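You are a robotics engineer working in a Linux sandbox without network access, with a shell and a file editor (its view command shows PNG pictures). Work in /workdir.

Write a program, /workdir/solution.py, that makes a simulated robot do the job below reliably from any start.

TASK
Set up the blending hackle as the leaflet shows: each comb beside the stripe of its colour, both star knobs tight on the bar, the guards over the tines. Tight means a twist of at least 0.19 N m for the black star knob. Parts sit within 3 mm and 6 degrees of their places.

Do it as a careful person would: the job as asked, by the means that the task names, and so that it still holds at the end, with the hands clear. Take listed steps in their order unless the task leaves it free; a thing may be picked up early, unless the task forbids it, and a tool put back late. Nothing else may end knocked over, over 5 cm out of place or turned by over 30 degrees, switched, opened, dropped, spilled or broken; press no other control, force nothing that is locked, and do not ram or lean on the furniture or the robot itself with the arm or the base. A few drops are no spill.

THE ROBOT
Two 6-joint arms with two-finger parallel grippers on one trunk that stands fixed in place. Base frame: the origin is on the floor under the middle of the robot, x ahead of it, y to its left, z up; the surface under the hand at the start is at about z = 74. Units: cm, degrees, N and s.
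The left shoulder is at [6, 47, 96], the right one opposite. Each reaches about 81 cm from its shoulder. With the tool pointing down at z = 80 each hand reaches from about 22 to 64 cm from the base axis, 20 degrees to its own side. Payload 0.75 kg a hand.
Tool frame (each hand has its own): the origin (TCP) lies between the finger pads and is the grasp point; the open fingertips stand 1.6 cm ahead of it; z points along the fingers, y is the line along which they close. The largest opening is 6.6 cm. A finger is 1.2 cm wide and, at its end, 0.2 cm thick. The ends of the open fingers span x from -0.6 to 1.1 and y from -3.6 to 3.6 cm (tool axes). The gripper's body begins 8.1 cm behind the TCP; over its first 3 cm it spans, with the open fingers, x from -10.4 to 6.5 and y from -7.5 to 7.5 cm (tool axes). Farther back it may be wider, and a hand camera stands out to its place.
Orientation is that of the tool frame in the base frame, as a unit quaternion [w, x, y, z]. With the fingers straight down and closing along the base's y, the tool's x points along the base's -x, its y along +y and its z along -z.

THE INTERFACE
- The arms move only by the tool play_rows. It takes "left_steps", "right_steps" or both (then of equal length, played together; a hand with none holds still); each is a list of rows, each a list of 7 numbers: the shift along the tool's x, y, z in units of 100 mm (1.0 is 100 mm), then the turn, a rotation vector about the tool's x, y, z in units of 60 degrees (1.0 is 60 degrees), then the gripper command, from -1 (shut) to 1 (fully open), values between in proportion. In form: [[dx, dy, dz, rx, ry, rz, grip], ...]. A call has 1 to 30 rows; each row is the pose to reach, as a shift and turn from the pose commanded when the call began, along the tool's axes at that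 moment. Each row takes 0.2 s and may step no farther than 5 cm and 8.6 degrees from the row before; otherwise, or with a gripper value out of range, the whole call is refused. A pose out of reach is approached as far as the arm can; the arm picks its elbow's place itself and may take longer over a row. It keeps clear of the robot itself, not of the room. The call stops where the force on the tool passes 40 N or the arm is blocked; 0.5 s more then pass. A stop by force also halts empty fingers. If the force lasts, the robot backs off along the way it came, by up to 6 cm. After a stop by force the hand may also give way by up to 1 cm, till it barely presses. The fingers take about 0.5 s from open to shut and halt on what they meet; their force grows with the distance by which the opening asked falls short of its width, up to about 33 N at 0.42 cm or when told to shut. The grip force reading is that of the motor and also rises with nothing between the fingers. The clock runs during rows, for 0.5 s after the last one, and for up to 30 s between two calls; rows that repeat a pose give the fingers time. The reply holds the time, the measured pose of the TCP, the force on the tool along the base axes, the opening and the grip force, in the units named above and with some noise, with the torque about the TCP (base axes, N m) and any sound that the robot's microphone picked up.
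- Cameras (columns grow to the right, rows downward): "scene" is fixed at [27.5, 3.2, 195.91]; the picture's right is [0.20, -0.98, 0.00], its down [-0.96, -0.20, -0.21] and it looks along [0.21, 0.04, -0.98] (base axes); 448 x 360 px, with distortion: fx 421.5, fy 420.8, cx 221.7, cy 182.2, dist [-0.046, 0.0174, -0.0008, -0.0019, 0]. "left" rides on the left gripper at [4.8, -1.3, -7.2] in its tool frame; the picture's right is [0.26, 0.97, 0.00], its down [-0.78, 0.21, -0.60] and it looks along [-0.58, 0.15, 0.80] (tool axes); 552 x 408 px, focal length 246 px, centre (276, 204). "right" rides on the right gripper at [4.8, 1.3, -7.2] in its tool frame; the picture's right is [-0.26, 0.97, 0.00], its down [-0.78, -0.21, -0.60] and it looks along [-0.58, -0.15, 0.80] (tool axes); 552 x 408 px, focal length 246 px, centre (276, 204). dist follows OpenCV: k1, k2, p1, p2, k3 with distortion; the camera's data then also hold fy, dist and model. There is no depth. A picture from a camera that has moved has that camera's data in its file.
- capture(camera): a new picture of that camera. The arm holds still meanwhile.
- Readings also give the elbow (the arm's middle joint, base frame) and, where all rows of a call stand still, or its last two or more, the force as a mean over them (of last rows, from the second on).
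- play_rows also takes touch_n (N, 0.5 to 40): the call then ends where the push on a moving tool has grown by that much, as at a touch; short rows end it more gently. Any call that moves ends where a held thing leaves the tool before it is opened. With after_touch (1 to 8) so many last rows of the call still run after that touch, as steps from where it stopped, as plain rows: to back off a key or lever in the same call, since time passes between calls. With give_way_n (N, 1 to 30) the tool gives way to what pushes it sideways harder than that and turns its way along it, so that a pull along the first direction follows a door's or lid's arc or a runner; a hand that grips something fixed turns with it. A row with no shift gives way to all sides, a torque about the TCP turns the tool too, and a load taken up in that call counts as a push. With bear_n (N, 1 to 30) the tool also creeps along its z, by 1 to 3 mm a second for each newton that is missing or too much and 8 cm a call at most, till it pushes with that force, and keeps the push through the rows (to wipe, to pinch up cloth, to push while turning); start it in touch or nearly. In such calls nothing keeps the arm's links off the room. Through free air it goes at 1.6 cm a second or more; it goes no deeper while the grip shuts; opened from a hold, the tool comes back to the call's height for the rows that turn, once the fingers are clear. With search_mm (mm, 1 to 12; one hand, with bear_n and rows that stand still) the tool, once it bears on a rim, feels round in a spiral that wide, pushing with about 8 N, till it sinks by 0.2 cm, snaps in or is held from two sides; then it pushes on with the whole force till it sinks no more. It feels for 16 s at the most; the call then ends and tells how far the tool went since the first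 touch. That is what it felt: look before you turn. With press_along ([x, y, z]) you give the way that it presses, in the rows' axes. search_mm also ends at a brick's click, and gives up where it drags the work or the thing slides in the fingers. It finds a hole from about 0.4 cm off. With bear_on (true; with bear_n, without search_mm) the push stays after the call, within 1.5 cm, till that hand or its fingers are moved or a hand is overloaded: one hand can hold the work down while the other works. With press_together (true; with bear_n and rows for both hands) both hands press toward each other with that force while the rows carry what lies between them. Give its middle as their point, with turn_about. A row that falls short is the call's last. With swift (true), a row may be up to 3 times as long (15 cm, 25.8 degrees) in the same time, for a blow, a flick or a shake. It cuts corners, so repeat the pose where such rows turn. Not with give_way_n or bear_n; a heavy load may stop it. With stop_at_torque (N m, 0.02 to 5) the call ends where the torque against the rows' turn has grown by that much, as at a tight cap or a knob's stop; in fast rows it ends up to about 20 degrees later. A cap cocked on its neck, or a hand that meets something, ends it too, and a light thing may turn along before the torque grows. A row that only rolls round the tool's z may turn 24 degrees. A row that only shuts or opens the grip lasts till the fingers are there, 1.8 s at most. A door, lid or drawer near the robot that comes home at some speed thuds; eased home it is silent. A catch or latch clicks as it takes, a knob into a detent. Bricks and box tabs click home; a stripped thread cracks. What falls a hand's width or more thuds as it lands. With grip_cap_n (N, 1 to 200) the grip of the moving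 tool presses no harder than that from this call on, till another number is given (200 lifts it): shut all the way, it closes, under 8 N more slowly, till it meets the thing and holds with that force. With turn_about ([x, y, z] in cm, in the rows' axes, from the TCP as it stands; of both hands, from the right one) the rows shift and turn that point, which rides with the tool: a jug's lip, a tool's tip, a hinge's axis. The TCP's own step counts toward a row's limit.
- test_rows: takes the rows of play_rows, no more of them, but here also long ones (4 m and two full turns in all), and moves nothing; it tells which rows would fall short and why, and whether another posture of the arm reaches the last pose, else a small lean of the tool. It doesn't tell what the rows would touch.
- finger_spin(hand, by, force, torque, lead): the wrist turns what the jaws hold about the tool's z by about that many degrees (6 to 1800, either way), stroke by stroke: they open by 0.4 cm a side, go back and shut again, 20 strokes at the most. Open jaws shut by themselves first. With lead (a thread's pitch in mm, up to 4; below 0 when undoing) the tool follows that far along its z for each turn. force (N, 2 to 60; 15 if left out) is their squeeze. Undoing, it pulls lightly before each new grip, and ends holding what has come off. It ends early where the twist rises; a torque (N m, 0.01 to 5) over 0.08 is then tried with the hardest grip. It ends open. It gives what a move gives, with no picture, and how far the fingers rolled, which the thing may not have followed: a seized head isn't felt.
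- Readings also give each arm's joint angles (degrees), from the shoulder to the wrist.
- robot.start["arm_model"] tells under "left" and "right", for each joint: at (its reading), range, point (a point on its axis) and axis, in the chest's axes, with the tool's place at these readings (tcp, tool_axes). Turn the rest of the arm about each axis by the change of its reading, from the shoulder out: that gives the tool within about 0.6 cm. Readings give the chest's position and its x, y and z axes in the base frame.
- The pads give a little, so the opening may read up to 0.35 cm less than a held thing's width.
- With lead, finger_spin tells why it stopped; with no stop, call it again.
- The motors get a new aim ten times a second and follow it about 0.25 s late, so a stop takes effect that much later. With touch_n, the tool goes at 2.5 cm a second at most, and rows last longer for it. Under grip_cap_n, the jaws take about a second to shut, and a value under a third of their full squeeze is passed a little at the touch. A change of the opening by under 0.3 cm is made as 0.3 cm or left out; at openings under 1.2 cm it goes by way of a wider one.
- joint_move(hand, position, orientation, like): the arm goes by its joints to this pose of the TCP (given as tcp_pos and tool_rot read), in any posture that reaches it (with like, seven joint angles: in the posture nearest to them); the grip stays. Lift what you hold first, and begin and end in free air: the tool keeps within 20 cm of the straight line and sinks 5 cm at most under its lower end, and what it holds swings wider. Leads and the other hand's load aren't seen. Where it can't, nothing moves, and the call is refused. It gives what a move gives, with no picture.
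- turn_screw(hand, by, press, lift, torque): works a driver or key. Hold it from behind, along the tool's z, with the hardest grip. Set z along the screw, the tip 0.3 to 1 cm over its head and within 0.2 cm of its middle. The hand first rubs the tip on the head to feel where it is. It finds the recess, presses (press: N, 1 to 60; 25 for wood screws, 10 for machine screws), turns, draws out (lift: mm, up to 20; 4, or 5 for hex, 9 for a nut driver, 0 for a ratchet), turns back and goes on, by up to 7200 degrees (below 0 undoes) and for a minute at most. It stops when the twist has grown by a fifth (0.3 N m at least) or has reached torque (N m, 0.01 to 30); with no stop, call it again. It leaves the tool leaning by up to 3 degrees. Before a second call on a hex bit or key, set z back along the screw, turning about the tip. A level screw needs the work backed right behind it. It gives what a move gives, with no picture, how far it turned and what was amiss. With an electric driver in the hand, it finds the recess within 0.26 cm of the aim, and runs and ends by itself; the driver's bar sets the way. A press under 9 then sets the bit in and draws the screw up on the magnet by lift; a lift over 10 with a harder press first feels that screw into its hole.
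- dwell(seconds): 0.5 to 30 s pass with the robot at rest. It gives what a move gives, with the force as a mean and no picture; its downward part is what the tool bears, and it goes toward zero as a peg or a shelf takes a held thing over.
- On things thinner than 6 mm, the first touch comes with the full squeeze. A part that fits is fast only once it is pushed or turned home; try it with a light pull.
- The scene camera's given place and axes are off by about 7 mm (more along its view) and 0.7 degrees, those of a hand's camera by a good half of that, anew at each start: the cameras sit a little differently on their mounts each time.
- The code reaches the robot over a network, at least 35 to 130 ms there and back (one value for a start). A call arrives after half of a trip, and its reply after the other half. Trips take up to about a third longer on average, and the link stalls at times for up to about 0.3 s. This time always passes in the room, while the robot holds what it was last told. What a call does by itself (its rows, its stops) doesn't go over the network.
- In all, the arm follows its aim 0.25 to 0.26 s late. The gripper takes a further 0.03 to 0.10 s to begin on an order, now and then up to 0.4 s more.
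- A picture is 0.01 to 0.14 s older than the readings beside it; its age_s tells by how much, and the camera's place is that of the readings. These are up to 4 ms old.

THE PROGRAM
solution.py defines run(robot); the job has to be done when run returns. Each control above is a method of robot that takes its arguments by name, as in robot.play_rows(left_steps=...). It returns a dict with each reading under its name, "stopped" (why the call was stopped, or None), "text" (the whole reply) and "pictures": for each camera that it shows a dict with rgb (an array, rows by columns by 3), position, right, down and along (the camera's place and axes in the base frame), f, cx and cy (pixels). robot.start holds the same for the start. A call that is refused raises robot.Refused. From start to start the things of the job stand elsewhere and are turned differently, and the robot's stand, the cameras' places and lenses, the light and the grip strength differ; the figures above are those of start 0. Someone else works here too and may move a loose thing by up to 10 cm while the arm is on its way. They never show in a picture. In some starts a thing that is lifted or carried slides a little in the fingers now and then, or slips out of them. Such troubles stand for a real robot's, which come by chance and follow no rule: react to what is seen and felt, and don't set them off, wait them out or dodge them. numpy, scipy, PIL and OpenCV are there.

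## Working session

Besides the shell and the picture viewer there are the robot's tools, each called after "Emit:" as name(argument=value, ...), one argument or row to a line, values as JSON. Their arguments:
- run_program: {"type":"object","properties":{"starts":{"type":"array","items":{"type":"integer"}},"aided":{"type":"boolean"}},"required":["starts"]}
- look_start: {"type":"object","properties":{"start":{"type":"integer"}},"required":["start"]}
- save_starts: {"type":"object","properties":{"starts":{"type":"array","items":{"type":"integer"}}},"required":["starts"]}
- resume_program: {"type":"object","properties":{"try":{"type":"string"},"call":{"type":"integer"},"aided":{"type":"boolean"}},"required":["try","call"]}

Start 0 reads:
clock: 0.0
left_tcp_pos: [32.34, 72.11, 107.51]
left_tool_rot: [-0.01, -0.002, 1.0, -0.01]
left_contact_force: [0.5, -0.2, 0.5]
left_torque: [-0.04, 0.0, -0.01]
left_grip_width: 6.6
left_grip_force: 0.0
left_joint angles: [-43.6, 2.0, 0.0, 84.8, -0.1, 94.9, -43.5]
left_elbow: [11.01, 51.81, 125.81]
right_tcp_pos: [31.64, -15.76, 107.56]
right_tool_rot: [-0.004, -0.002, 1.0, -0.006]
right_contact_force: [-0.7, 0.6, -0.3]
right_torque: [0.0, 0.05, -0.01]
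right_grip_width: 6.6
right_grip_force: 0.0
right_joint angles: [50.7, 9.5, 0.0, 74.9, -0.1, 96.4, 50.5]
right_elbow: [12.91, -38.59, 124.59]
chest position: [0.02, -0.01, 96.0]
chest axes: [[1.0, 0.0004, 0.0], [-0.0004, 1.0, 0.0], [0.0, 0.0, 1.0]]
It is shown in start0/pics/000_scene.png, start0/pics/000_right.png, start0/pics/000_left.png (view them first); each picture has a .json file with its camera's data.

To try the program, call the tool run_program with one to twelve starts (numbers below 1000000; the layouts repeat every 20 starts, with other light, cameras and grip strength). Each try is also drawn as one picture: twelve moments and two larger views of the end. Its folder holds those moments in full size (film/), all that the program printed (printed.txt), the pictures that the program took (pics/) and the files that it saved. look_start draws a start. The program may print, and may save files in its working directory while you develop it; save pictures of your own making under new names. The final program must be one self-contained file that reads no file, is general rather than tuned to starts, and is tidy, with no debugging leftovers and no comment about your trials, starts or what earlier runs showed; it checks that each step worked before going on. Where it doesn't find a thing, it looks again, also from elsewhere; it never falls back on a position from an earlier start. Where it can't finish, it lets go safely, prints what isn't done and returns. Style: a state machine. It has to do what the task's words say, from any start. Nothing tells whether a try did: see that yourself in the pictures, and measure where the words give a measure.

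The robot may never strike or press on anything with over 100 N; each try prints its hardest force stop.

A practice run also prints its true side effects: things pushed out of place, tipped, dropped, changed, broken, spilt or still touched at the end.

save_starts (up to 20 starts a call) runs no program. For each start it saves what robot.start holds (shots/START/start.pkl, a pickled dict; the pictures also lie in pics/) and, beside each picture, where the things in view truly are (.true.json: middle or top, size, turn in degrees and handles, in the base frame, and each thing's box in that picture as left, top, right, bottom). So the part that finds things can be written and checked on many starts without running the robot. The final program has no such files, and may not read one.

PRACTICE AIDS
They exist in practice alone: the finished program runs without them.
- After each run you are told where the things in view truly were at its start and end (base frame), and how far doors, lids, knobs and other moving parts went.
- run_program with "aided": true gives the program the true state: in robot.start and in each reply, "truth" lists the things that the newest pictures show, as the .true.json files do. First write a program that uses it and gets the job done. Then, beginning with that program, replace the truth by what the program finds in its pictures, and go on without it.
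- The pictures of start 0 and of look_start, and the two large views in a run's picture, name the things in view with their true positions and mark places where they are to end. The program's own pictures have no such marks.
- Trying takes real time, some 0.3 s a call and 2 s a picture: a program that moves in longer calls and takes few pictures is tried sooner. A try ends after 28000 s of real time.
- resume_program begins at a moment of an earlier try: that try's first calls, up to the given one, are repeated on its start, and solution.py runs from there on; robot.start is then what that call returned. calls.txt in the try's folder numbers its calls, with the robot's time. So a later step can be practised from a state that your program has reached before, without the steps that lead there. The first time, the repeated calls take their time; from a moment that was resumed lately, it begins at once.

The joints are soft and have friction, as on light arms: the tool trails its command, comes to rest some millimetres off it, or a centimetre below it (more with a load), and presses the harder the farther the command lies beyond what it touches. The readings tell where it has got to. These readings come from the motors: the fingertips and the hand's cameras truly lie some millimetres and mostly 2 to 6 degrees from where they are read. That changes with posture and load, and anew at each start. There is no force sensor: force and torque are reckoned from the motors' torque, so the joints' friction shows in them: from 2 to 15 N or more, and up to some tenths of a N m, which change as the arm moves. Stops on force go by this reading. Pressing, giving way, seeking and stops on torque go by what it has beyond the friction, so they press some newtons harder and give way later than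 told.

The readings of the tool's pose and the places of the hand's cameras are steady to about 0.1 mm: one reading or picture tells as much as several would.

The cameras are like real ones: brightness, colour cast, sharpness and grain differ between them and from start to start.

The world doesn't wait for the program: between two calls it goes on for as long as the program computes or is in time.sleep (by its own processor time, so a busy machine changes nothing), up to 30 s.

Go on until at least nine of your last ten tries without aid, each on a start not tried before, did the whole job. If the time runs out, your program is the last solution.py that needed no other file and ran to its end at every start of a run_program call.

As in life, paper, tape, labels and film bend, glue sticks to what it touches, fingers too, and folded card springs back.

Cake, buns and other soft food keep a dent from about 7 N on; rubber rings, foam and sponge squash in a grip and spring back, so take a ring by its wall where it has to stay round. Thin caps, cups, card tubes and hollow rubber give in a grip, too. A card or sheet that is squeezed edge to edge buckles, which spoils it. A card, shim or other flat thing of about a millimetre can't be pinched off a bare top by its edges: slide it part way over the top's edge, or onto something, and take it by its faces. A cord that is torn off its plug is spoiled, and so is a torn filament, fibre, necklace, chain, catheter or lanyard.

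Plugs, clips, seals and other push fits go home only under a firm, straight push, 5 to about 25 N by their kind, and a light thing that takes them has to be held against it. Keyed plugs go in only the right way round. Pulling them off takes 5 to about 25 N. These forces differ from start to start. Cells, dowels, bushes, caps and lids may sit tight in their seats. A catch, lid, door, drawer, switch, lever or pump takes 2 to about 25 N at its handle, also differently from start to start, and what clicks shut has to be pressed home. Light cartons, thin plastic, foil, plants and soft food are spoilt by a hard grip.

```bash
cd /workdir; ls -laR . | head -50; nproc; free -g; python3 -c "import numpy, scipy, cv2, PIL; print(numpy.__version__, scipy.__version__, cv2.__version__, PIL.__version__)"
```

```text
.:
total 16
drwxr-xr-x  4 agent agent 4096 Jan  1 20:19 .
drwxr-xr-x 22 root  root  4096 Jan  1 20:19 ..
drwxr-xr-x  2 agent agent 4096 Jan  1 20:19 pics
drwxr-xr-x  3 agent agent 4096 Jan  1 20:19 start0

./pics:
total 8
drwxr-xr-x 2 agent agent 4096 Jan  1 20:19 .
drwxr-xr-x 4 agent agent 4096 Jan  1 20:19 ..

./start0:
total 12
drwxr-xr-x 3 agent agent 4096 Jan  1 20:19 .
drwxr-xr-x 4 agent agent 4096 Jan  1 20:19 ..
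drwxr-xr-x 2 agent agent 4096 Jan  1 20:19 pics

./start0/pics:
total 936
drwxr-xr-x 2 agent agent   4096 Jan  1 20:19 .
drwxr-xr-x 3 agent agent   4096 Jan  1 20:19 ..
-rw-r--r-- 1 agent agent    194 Jan  1  1970 000_left.json
-rw-r--r-- 1 agent agent 377515 Jan  1  1970 000_left.png
-rw-r--r-- 1 agent agent    199 Jan  1  1970 000_right.json
-rw-r--r-- 1 agent agent 293473 Jan  1  1970 000_right.png
-rw-r--r-- 1 agent agent    271 Jan  1  1970 000_scene.json
-rw-r--r-- 1 agent agent 259874 Jan  1  1970 000_scene.png
2
               total        used        free      shared  buff/cache   available
Mem:               3           0           3           0           0           3
Swap:              0           0           0
2.3.5 1.16.1 4.12.0 12.3.0
```

View /workdir/start0/pics/000_scene.png

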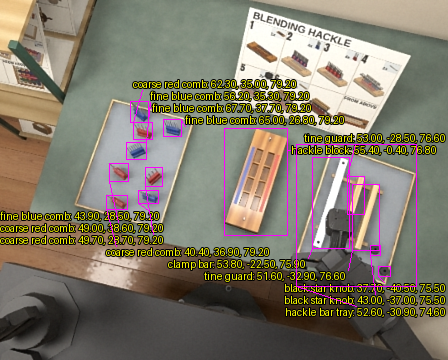

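View /workdir/start0/pics/000_right.png

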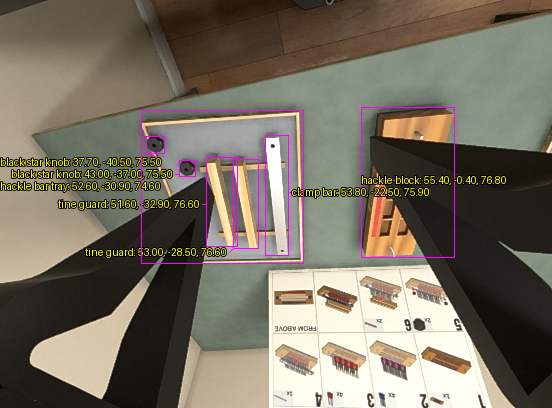

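View /workdir/start0/pics/000_left.png

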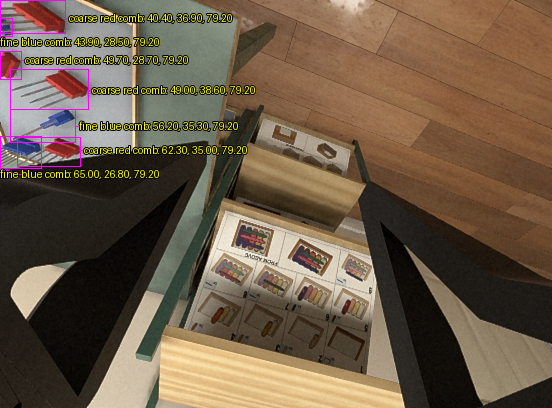

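Emit:
save_starts(
  starts=[0,1,2,3,4,5,6,7,8,9,10,11,12,13,14,15,16,17,18,19],
)

```text
shots/0: start.pkl, pics/000_scene.true.json, pics/000_right.true.json, pics/000_left.true.json
shots/1: start.pkl, pics/000_scene.true.json, pics/000_right.true.json, pics/000_left.true.json
shots/2: start.pkl, pics/000_scene.true.json, pics/000_right.true.json, pics/000_left.true.json
shots/3: start.pkl, pics/000_scene.true.json, pics/000_right.true.json, pics/000_left.true.json
shots/4: start.pkl, pics/000_scene.true.json, pics/000_right.true.json, pics/000_left.true.json
shots/5: start.pkl, pics/000_scene.true.json, pics/000_right.true.json, pics/000_left.true.json
shots/6: start.pkl, pics/000_scene.true.json, pics/000_right.true.json, pics/000_left.true.json
shots/7: start.pkl, pics/000_scene.true.json, pics/000_right.true.json, pics/000_left.true.json
shots/8: start.pkl, pics/000_scene.true.json, pics/000_right.true.json, pics/000_left.true.json
shots/9: start.pkl, pics/000_scene.true.json, pics/000_right.true.json, pics/000_left.true.json
shots/10: start.pkl, pics/000_scene.true.json, pics/000_right.true.json, pics/000_left.true.json
shots/11: start.pkl, pics/000_scene.true.json, pics/000_right.true.json, pics/000_left.true.json
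shots/12: start.pkl, pics/000_scene.true.json, pics/000_right.true.json, pics/000_left.true.json
shots/13: start.pkl, pics/000_scene.true.json, pics/000_right.true.json, pics/000_left.true.json
shots/14: start.pkl, pics/000_scene.true.json, pics/000_right.true.json, pics/000_left.true.json
shots/15: start.pkl, pics/000_scene.true.json, pics/000_right.true.json, pics/000_left.true.json
shots/16: start.pkl, pics/000_scene.true.json, pics/000_right.true.json, pics/000_left.true.json
shots/17: start.pkl, pics/000_scene.true.json, pics/000_right.true.json, pics/000_left.true.json
shots/18: start.pkl, pics/000_scene.true.json, pics/000_right.true.json, pics/000_left.true.json
shots/19: start.pkl, pics/000_scene.true.json, pics/000_right.true.json, pics/000_left.true.json
```

```bash
cd /workdir; cat start0/pics/*.json; ls -R shots | head -30
```

```text
{"position": [27.6, 71.03, 114.79], "right": [-0.2602, 0.9654, -0.0152], "down": [0.7877, 0.2213, 0.575], "along": [0.5585, 0.1375, -0.818], "f": 246.0, "cx": 276.0, "cy": 204.0, "age_s": 0.026}{"position": [26.82, -14.42, 114.81], "right": [0.2518, 0.9676, -0.0157], "down": [0.7809, -0.1937, 0.5939], "along": [0.5716, -0.1618, -0.8044], "f": 246.0, "cx": 276.0, "cy": 204.0, "age_s": 0.019}{"position": [27.5, 3.2, 195.91], "right": [0.2039, -0.979, 0.0], "down": [-0.9571, -0.1993, -0.2103], "along": [0.2059, 0.0429, -0.9776], "f": 421.5, "cx": 221.7, "cy": 182.2, "fy": 420.8, "dist": [-0.046, 0.0174, -0.0008, -0.0019, 0], "model": "radial", "age_s": 0.026}shots:
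0
1
10
11
12
13
14
15
16
17
18
19
2
3
4
5
6
7
8
9

shots/0:
pics
start.pkl

shots/0/pics:
000_left.json
000_left.png
000_left.true.json
```

```bash
cd /workdir; ls shots/0/pics; cat shots/0/pics/000_scene.true.json; echo; python3 -c "
import pickle
d=pickle.load(open('shots/0/start.pkl','rb'))
for k,v in d.items():
    if k=='pictures':
        for c,p in v.items(): print(c,{a:(b if a!='rgb' else b.shape) for a,b in p.items()})
    else: print(k,':',v)
"
```

```text
000_left.json
000_left.png
000_left.true.json
000_right.json
000_right.png
000_right.true.json
000_scene.json
000_scene.png
000_scene.true.json
{"time_s": 0.0, "things": [{"name": "hackle block", "centre": [55.4, -0.4, 76.8], "size": [29.4, 10.0, 5.7], "yaw": -6.0, "tilt": 0, "foot_top_z": [74.0, 79.7], "box": [224, 128, 287, 235]}, {"name": "fine blue comb", "centre": [67.7, 37.7, 79.2], "size": [4.0, 1.8, 9.2], "yaw": 63.0, "tilt": 0, "foot_top_z": [74.6, 83.8], "box": [130, 101, 148, 122]}, {"name": "fine blue comb", "centre": [56.2, 35.3, 79.2], "size": [4.0, 1.8, 9.2], "yaw": 127.0, "tilt": 0, "foot_top_z": [74.6, 83.8], "box": [126, 142, 146, 159]}, {"name": "fine blue comb", "centre": [43.9, 28.5, 79.2], "size": [4.0, 1.8, 9.2], "yaw": -96.0, "tilt": 0, "foot_top_z": [74.6, 83.8], "box": [138, 190, 158, 203]}, {"name": "fine blue comb", "centre": [65.0, 26.8, 79.2], "size": [4.0, 1.8, 9.2], "yaw": -91.0, "tilt": 0, "foot_top_z": [74.6, 83.8], "box": [163, 119, 181, 136]}, {"name": "coarse red comb", "centre": [62.3, 35.0, 79.2], "size": [4.0, 1.8, 9.2], "yaw": -95.0, "tilt": 0, "foot_top_z": [74.6, 83.8], "box": [133, 122, 152, 139]}, {"name": "coarse red comb", "centre": [49.0, 38.6, 79.2], "size": [4.0, 1.8, 9.2], "yaw": -115.0, "tilt": 0, "foot_top_z": [74.6, 83.8], "box": [109, 163, 128, 181]}, {"name":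 "coarse red comb", "centre": [49.7, 28.7, 79.2], "size": [4.0, 1.8, 9.2], "yaw": 145.0, "tilt": 0, "foot_top_z": [74.6, 83.8], "box": [145, 167, 162, 186]}, {"name": "coarse red comb", "centre": [40.4, 36.9, 79.2], "size": [4.0, 1.8, 9.2], "yaw": 72.0, "tilt": 0, "foot_top_z": [74.6, 83.8], "box": [106, 195, 127, 209]}, {"name": "clamp bar", "centre": [53.8, -22.5, 75.9], "size": [27.2, 2.3, 1.2], "yaw": -8.0, "tilt": 0, "foot_top_z": [75.3, 76.5], "box": [312, 157, 349, 248]}, {"name": "tine guard", "centre": [53.0, -28.5, 76.6], "size": [19.2, 1.6, 2.6], "yaw": -8.0, "tilt": 0, "foot_top_z": [75.3, 77.9], "box": [347, 176, 364, 214]}, {"name": "tine guard", "centre": [51.6, -32.9, 76.6], "size": [19.2, 1.6, 2.6], "yaw": -8.0, "tilt": 0, "foot_top_z": [75.3, 77.9], "box": [352, 184, 379, 250]}, {"name": "black star knob", "centre": [37.7, -40.5, 75.5], "size": [2.6, 2.6, 1.8], "yaw": 33.0, "tilt": 3, "foot_top_z": [74.5, 76.5], "box": [378, 266, 390, 276]}, {"name": "black star knob", "centre": [43.0, -37.0, 75.5], "size": [2.6, 2.6, 1.8], "yaw": -30.0, "tilt": 0, "foot_top_z": [74.6, 76.4], "box": [370, 245, 380, 255]}, {"name": "hackle bar tray", "centre": [52.6, -30.9, 74.6], "size": [26.0, 34.0, 1.3], "yaw": -98.0, "tilt": 0, "foot_top_z": [74.0, 75.3], "box": [296, 144, 416, 286]}]}
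stopped : None
text : clock: 0.0
left_tcp_pos: [32.34, 72.11, 107.51]
left_tool_rot: [-0.01, -0.002, 1.0, -0.01]
left_contact_force: [0.5, -0.2, 0.5]
left_torque: [-0.04, 0.0, -0.01]
left_grip_width: 6.6
left_grip_force: 0.0
left_joint angles: [-43.6, 2.0, 0.0, 84.8, -0.1, 94.9, -43.5]
left_elbow: [11.01, 51.81, 125.81]
right_tcp_pos: [31.64, -15.76, 107.56]
right_tool_rot: [-0.004, -0.002, 1.0, -0.006]
right_contact_force: [-0.7, 0.6, -0.3]
right_torque: [0.0, 0.05, -0.01]
right_grip_width: 6.6
right_grip_force: 0.0
right_joint angles: [50.7, 9.5, 0.0, 74.9, -0.1, 96.4, 50.5]
right_elbow: [12.91, -38.59, 124.59]
chest position: [0.02, -0.01, 96.0]
chest axes: [[1.0, 0.0004, 0.0], [-0.0004, 1.0, 0.0], [0.0, 0.0, 1.0]]
clock : 0.0
left_tcp_pos : [32.34, 72.11, 107.51]
left_tool_rot : [-0.01, -0.002, 1.0, -0.01]
left_contact_force : [0.5, -0.2, 0.5]
left_torque : [-0.04, 0.0, -0.01]
left_grip_width : 6.6
left_grip_force : 0.0
left_joint angles : [-43.6, 2.0, 0.0, 84.8, -0.1, 94.9, -43.5]
left_elbow : [11.01, 51.81, 125.81]
right_tcp_pos : [31.64, -15.76, 107.56]
right_tool_rot : [-0.004, -0.002, 1.0, -0.006]
right_contact_force : [-0.7, 0.6, -0.3]
right_torque : [0.0, 0.05, -0.01]
right_grip_width : 6.6
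right_grip_force : 0.0
right_joint angles : [50.7, 9.5, 0.0, 74.9, -0.1, 96.4, 50.5]
right_elbow : [12.91, -38.59, 124.59]
chest position : [0.02, -0.01, 96.0]
chest axes : [[1.0, 0.0004, 0.0], [-0.0004, 1.0, 0.0], [0.0, 0.0, 1.0]]
scene {'position': array([ 27.5 ,   3.2 , 195.91]), 'right': array([ 0.2039, -0.979 ,  0.    ]), 'down': array([-0.9571, -0.1993, -0.2103]), 'along': array([ 0.2059,  0.0429, -0.9776]), 'f': 421.5, 'cx': 221.7, 'cy': 182.2, 'fy': 420.8, 'dist': array([-0.046 ,  0.0174, -0.0008, -0.0019,  0.    ]), 'model': 'radial', 'age_s': 0.026, 'rgb': (360, 448, 3)}
right {'position': array([ 26.82, -14.42, 114.81]), 'right': array([ 0.2518,  0.9676, -0.0157]), 'down': array([ 0.7809, -0.1937,  0.5939]), 'along': array([ 0.5716, -0.1618, -0.8044]), 'f': 246.0, 'cx': 276.0, 'cy': 204.0, 'age_s': 0.019, 'rgb': (408, 552, 3)}
left {'position': array([ 27.6 ,  71.03, 114.79]), 'right': array([-0.2602,  0.9654, -0.0152]), 'down': array([0.7877, 0.2213, 0.575 ]), 'along': array([ 0.5585,  0.1375, -0.818 ]), 'f': 246.0, 'cx': 276.0, 'cy': 204.0, 'age_s': 0.026, 'rgb': (408, 552, 3)}
arm_model : {'left': {'at': [-43.59, 2.0, 0.0, 84.75, -0.07, 94.94, -43.46], 'range': [[-175.0, 175.0], [-104.0, 70.0], [0.0, 0.0], [2.0, 178.0], [-175.0, 175.0], [-105.0, 126.0], [-175.0, 175.0]], 'point': [[6.0, 47.0, -4.8], [6.0, 47.0, 0.0], [6.0, 47.0, 0.0], [11.07, 51.83, 29.77], [25.53, 65.59, 30.91], [32.76, 72.48, 31.47], [32.53, 72.27, 21.0]], 'axis': [[0.0, 0.0, -1.0], [-0.6895, 0.7242, 0.0], [0.0, 0.0, 0.0], [-0.6895, 0.7242, 0.0], [-0.7231, -0.6884, -0.0567], [-0.6896, 0.7242, 0.0012], [0.0222, 0.0196, 0.9996]], 'slides': [False, False, False, False, False, False, False], 'tcp': [32.32, 72.09, 11.51], 'tool_axes': [[-0.9998, -0.0029, 0.0215], [-0.0034, 0.9998, -0.0195], [-0.0214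, -0.0196, -0.9996]]}, 'right': {'at': [50.69, 9.5, 0.0, 74.88, -0.1, 96.43, 50.45], 'range': [[-175.0, 175.0], [-104.0, 70.0], [0.0, 0.0], [2.0, 178.0], [-175.0, 175.0], [-105.0, 126.0], [-175.0, 175.0]], 'point': [[6.0, -47.0, -4.81], [6.0, -47.0, 0.0], [6.0, -47.0, 0.0], [12.86, -38.63, 28.61], [25.47, -23.23, 30.57], [31.77, -15.53, 31.55], [31.69, -15.65, 21.07]], 'axis': [[0.0, 0.0, 1.0], [-0.7737, 0.6335, 0.0], [0.0, 0.0, 0.0], [-0.7737, 0.6335, 0.0], [0.6304, 0.77, 0.098], [-0.7736, 0.6336, -0.0017], [-0.0076, -0.012, -0.9999]], 'slides': [False, False, False, False, False, False, False], 'tcp': [31.62, -15.77, 11.57], 'tool_axes': [[-1.0, -0.0032, 0.0069], [-0.0033, 0.9999, -0.012], [-0.0068, -0.012, -0.9999]]}}
```

```bash
cd /workdir; mkdir -p tmp; python3 -c "
from PIL import Image
im=Image.open('shots/0/pics/000_scene.png'); im.resize((448*3,360*3),Image.LANCZOS).save('tmp/a.png')
im=Image.open('shots/0/pics/000_right.png'); im.rotate(180).resize((552*3,408*3),Image.LANCZOS).save('tmp/b.png')
"
```

```text
(no output)
```

View /workdir/tmp/a.png

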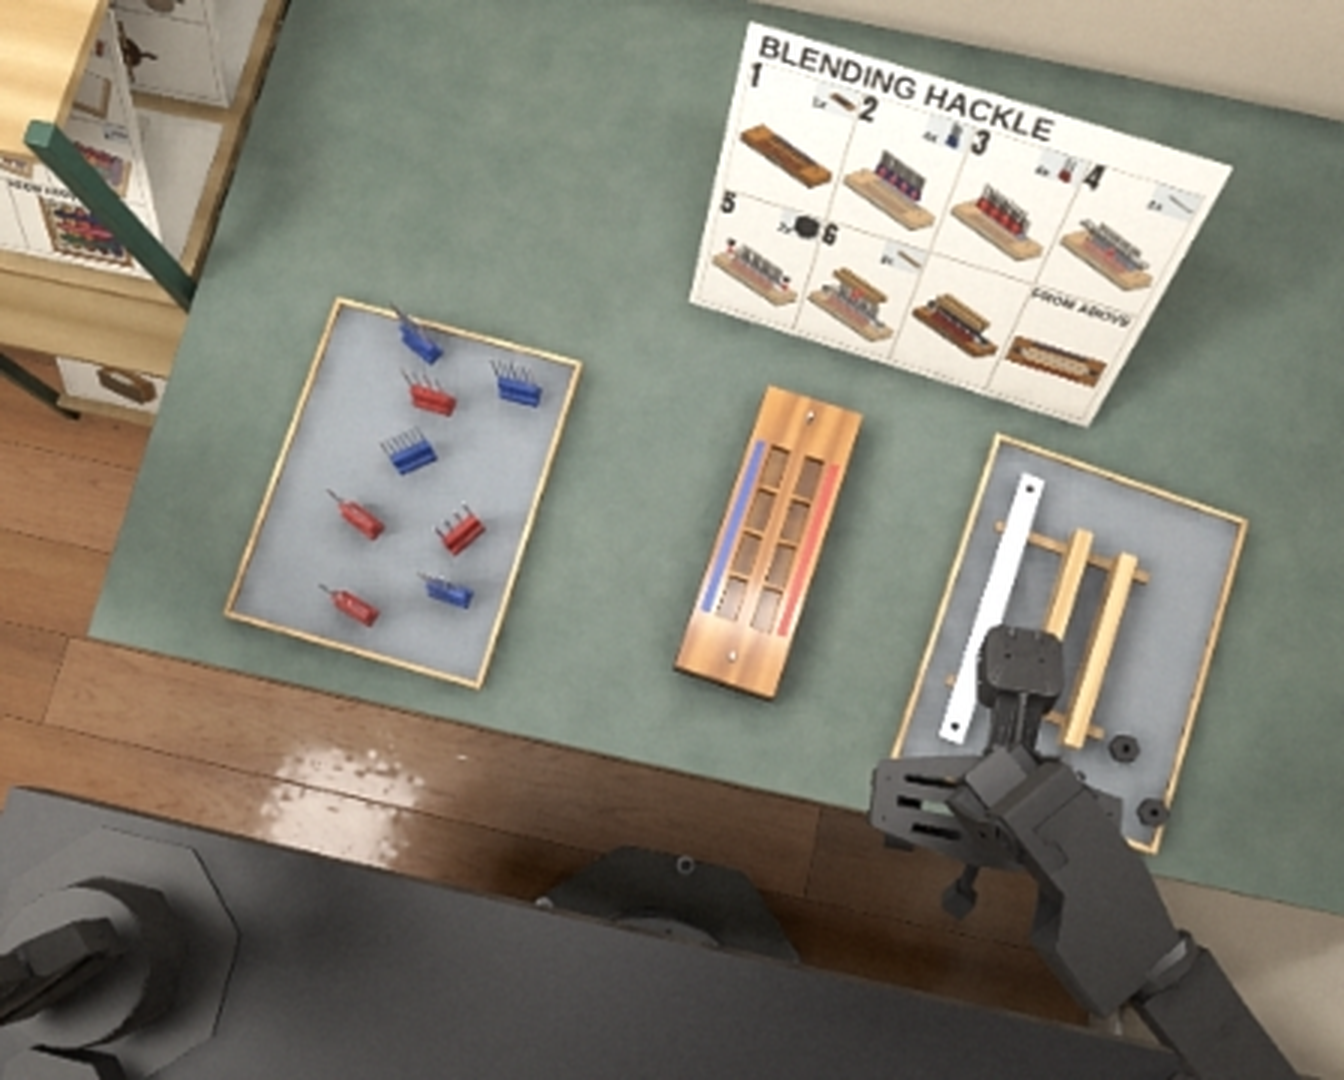

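View /workdir/tmp/b.png

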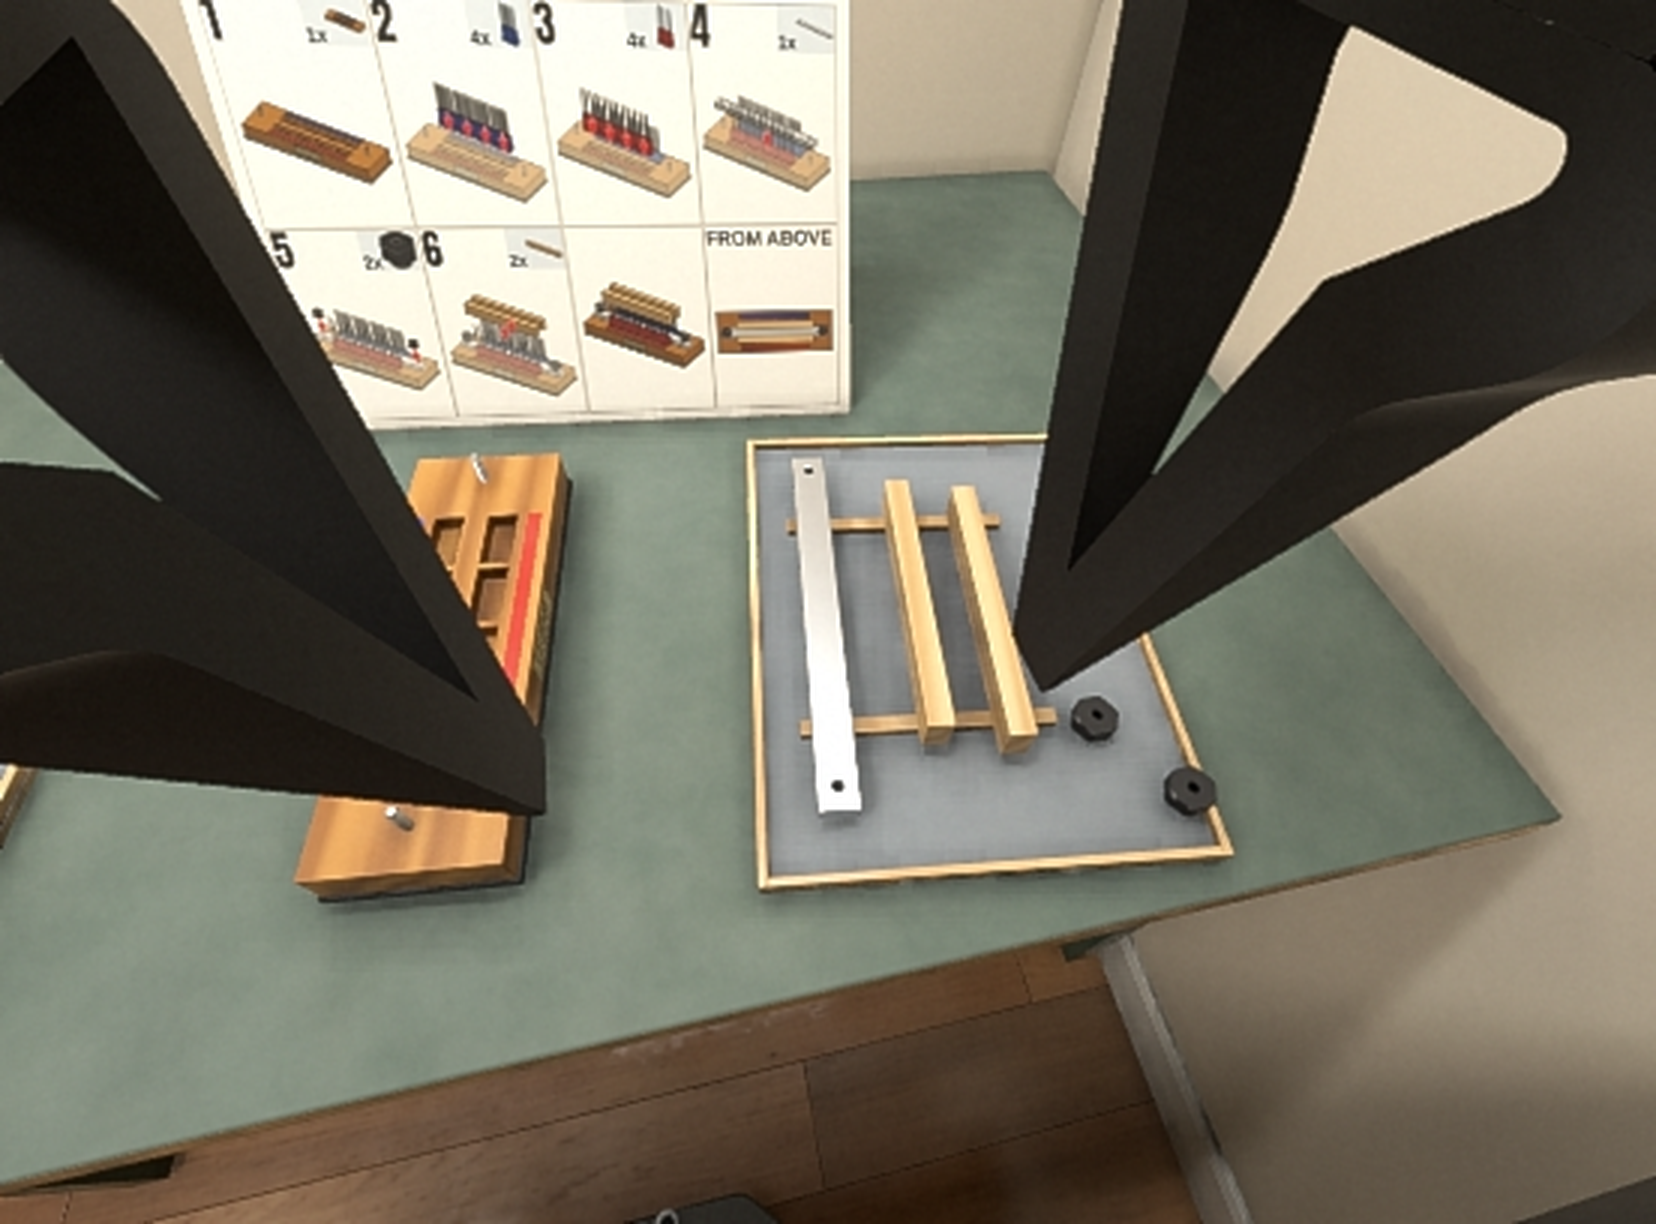

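```bash
cd /workdir; python3 -c "
from PIL import Image
for k in range(2):
    W=Image.new('RGB',(448*4,360*3))
    for i in range(10):
        im=Image.open(f'shots/{k*10+i}/pics/000_scene.png'); W.paste(im,((i%4)*448,(i//4)*360))
    W.save(f'tmp/m{k}.png')
"
python3 -c "
import json,pickle
for s in range(20):
    d=pickle.load(open(f'shots/{s}/start.pkl','rb'))
    T={}
    things=[]
    for c in ['scene','left','right']:
        for t in json.load(open(f'shots/{s}/pics/000_{c}.true.json'))['things']:
            key=(t['name'],tuple(t['centre']))
            if key not in T: T[key]=t
    print('START',s,d['left_tcp_pos'],d['right_tcp_pos'],d['chest position'],d['scene']['position'],d['scene']['f'], d['left']['f'], d['arm_model']['left']['point'][1])
    for t in T.values():
        if 'comb' in t['name'] and 'tray' not in t['name']: continue
        print('   ',t['name'],t['centre'],t['size'],t['yaw'],t['tilt'],t['foot_top_z'])
    print('    combs',[(t['name'][0],t['centre'][0],t['centre'][1],t['yaw']) for t in T.values() if 'comb' in t['name']], set(tuple(t['size']) for t in T.values() if 'comb' in t['name']))
"
```

```text
Traceback (most recent call last):
  File "<string>", line 11, in <module>
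    print('START',s,d['left_tcp_pos'],d['right_tcp_pos'],d['chest position'],d['scene']['position'],d['scene']['f'], d['left']['f'], d['arm_model']['left']['point'][1])
                                                                             ~^^^^^^^^^
KeyError: 'scene'
```

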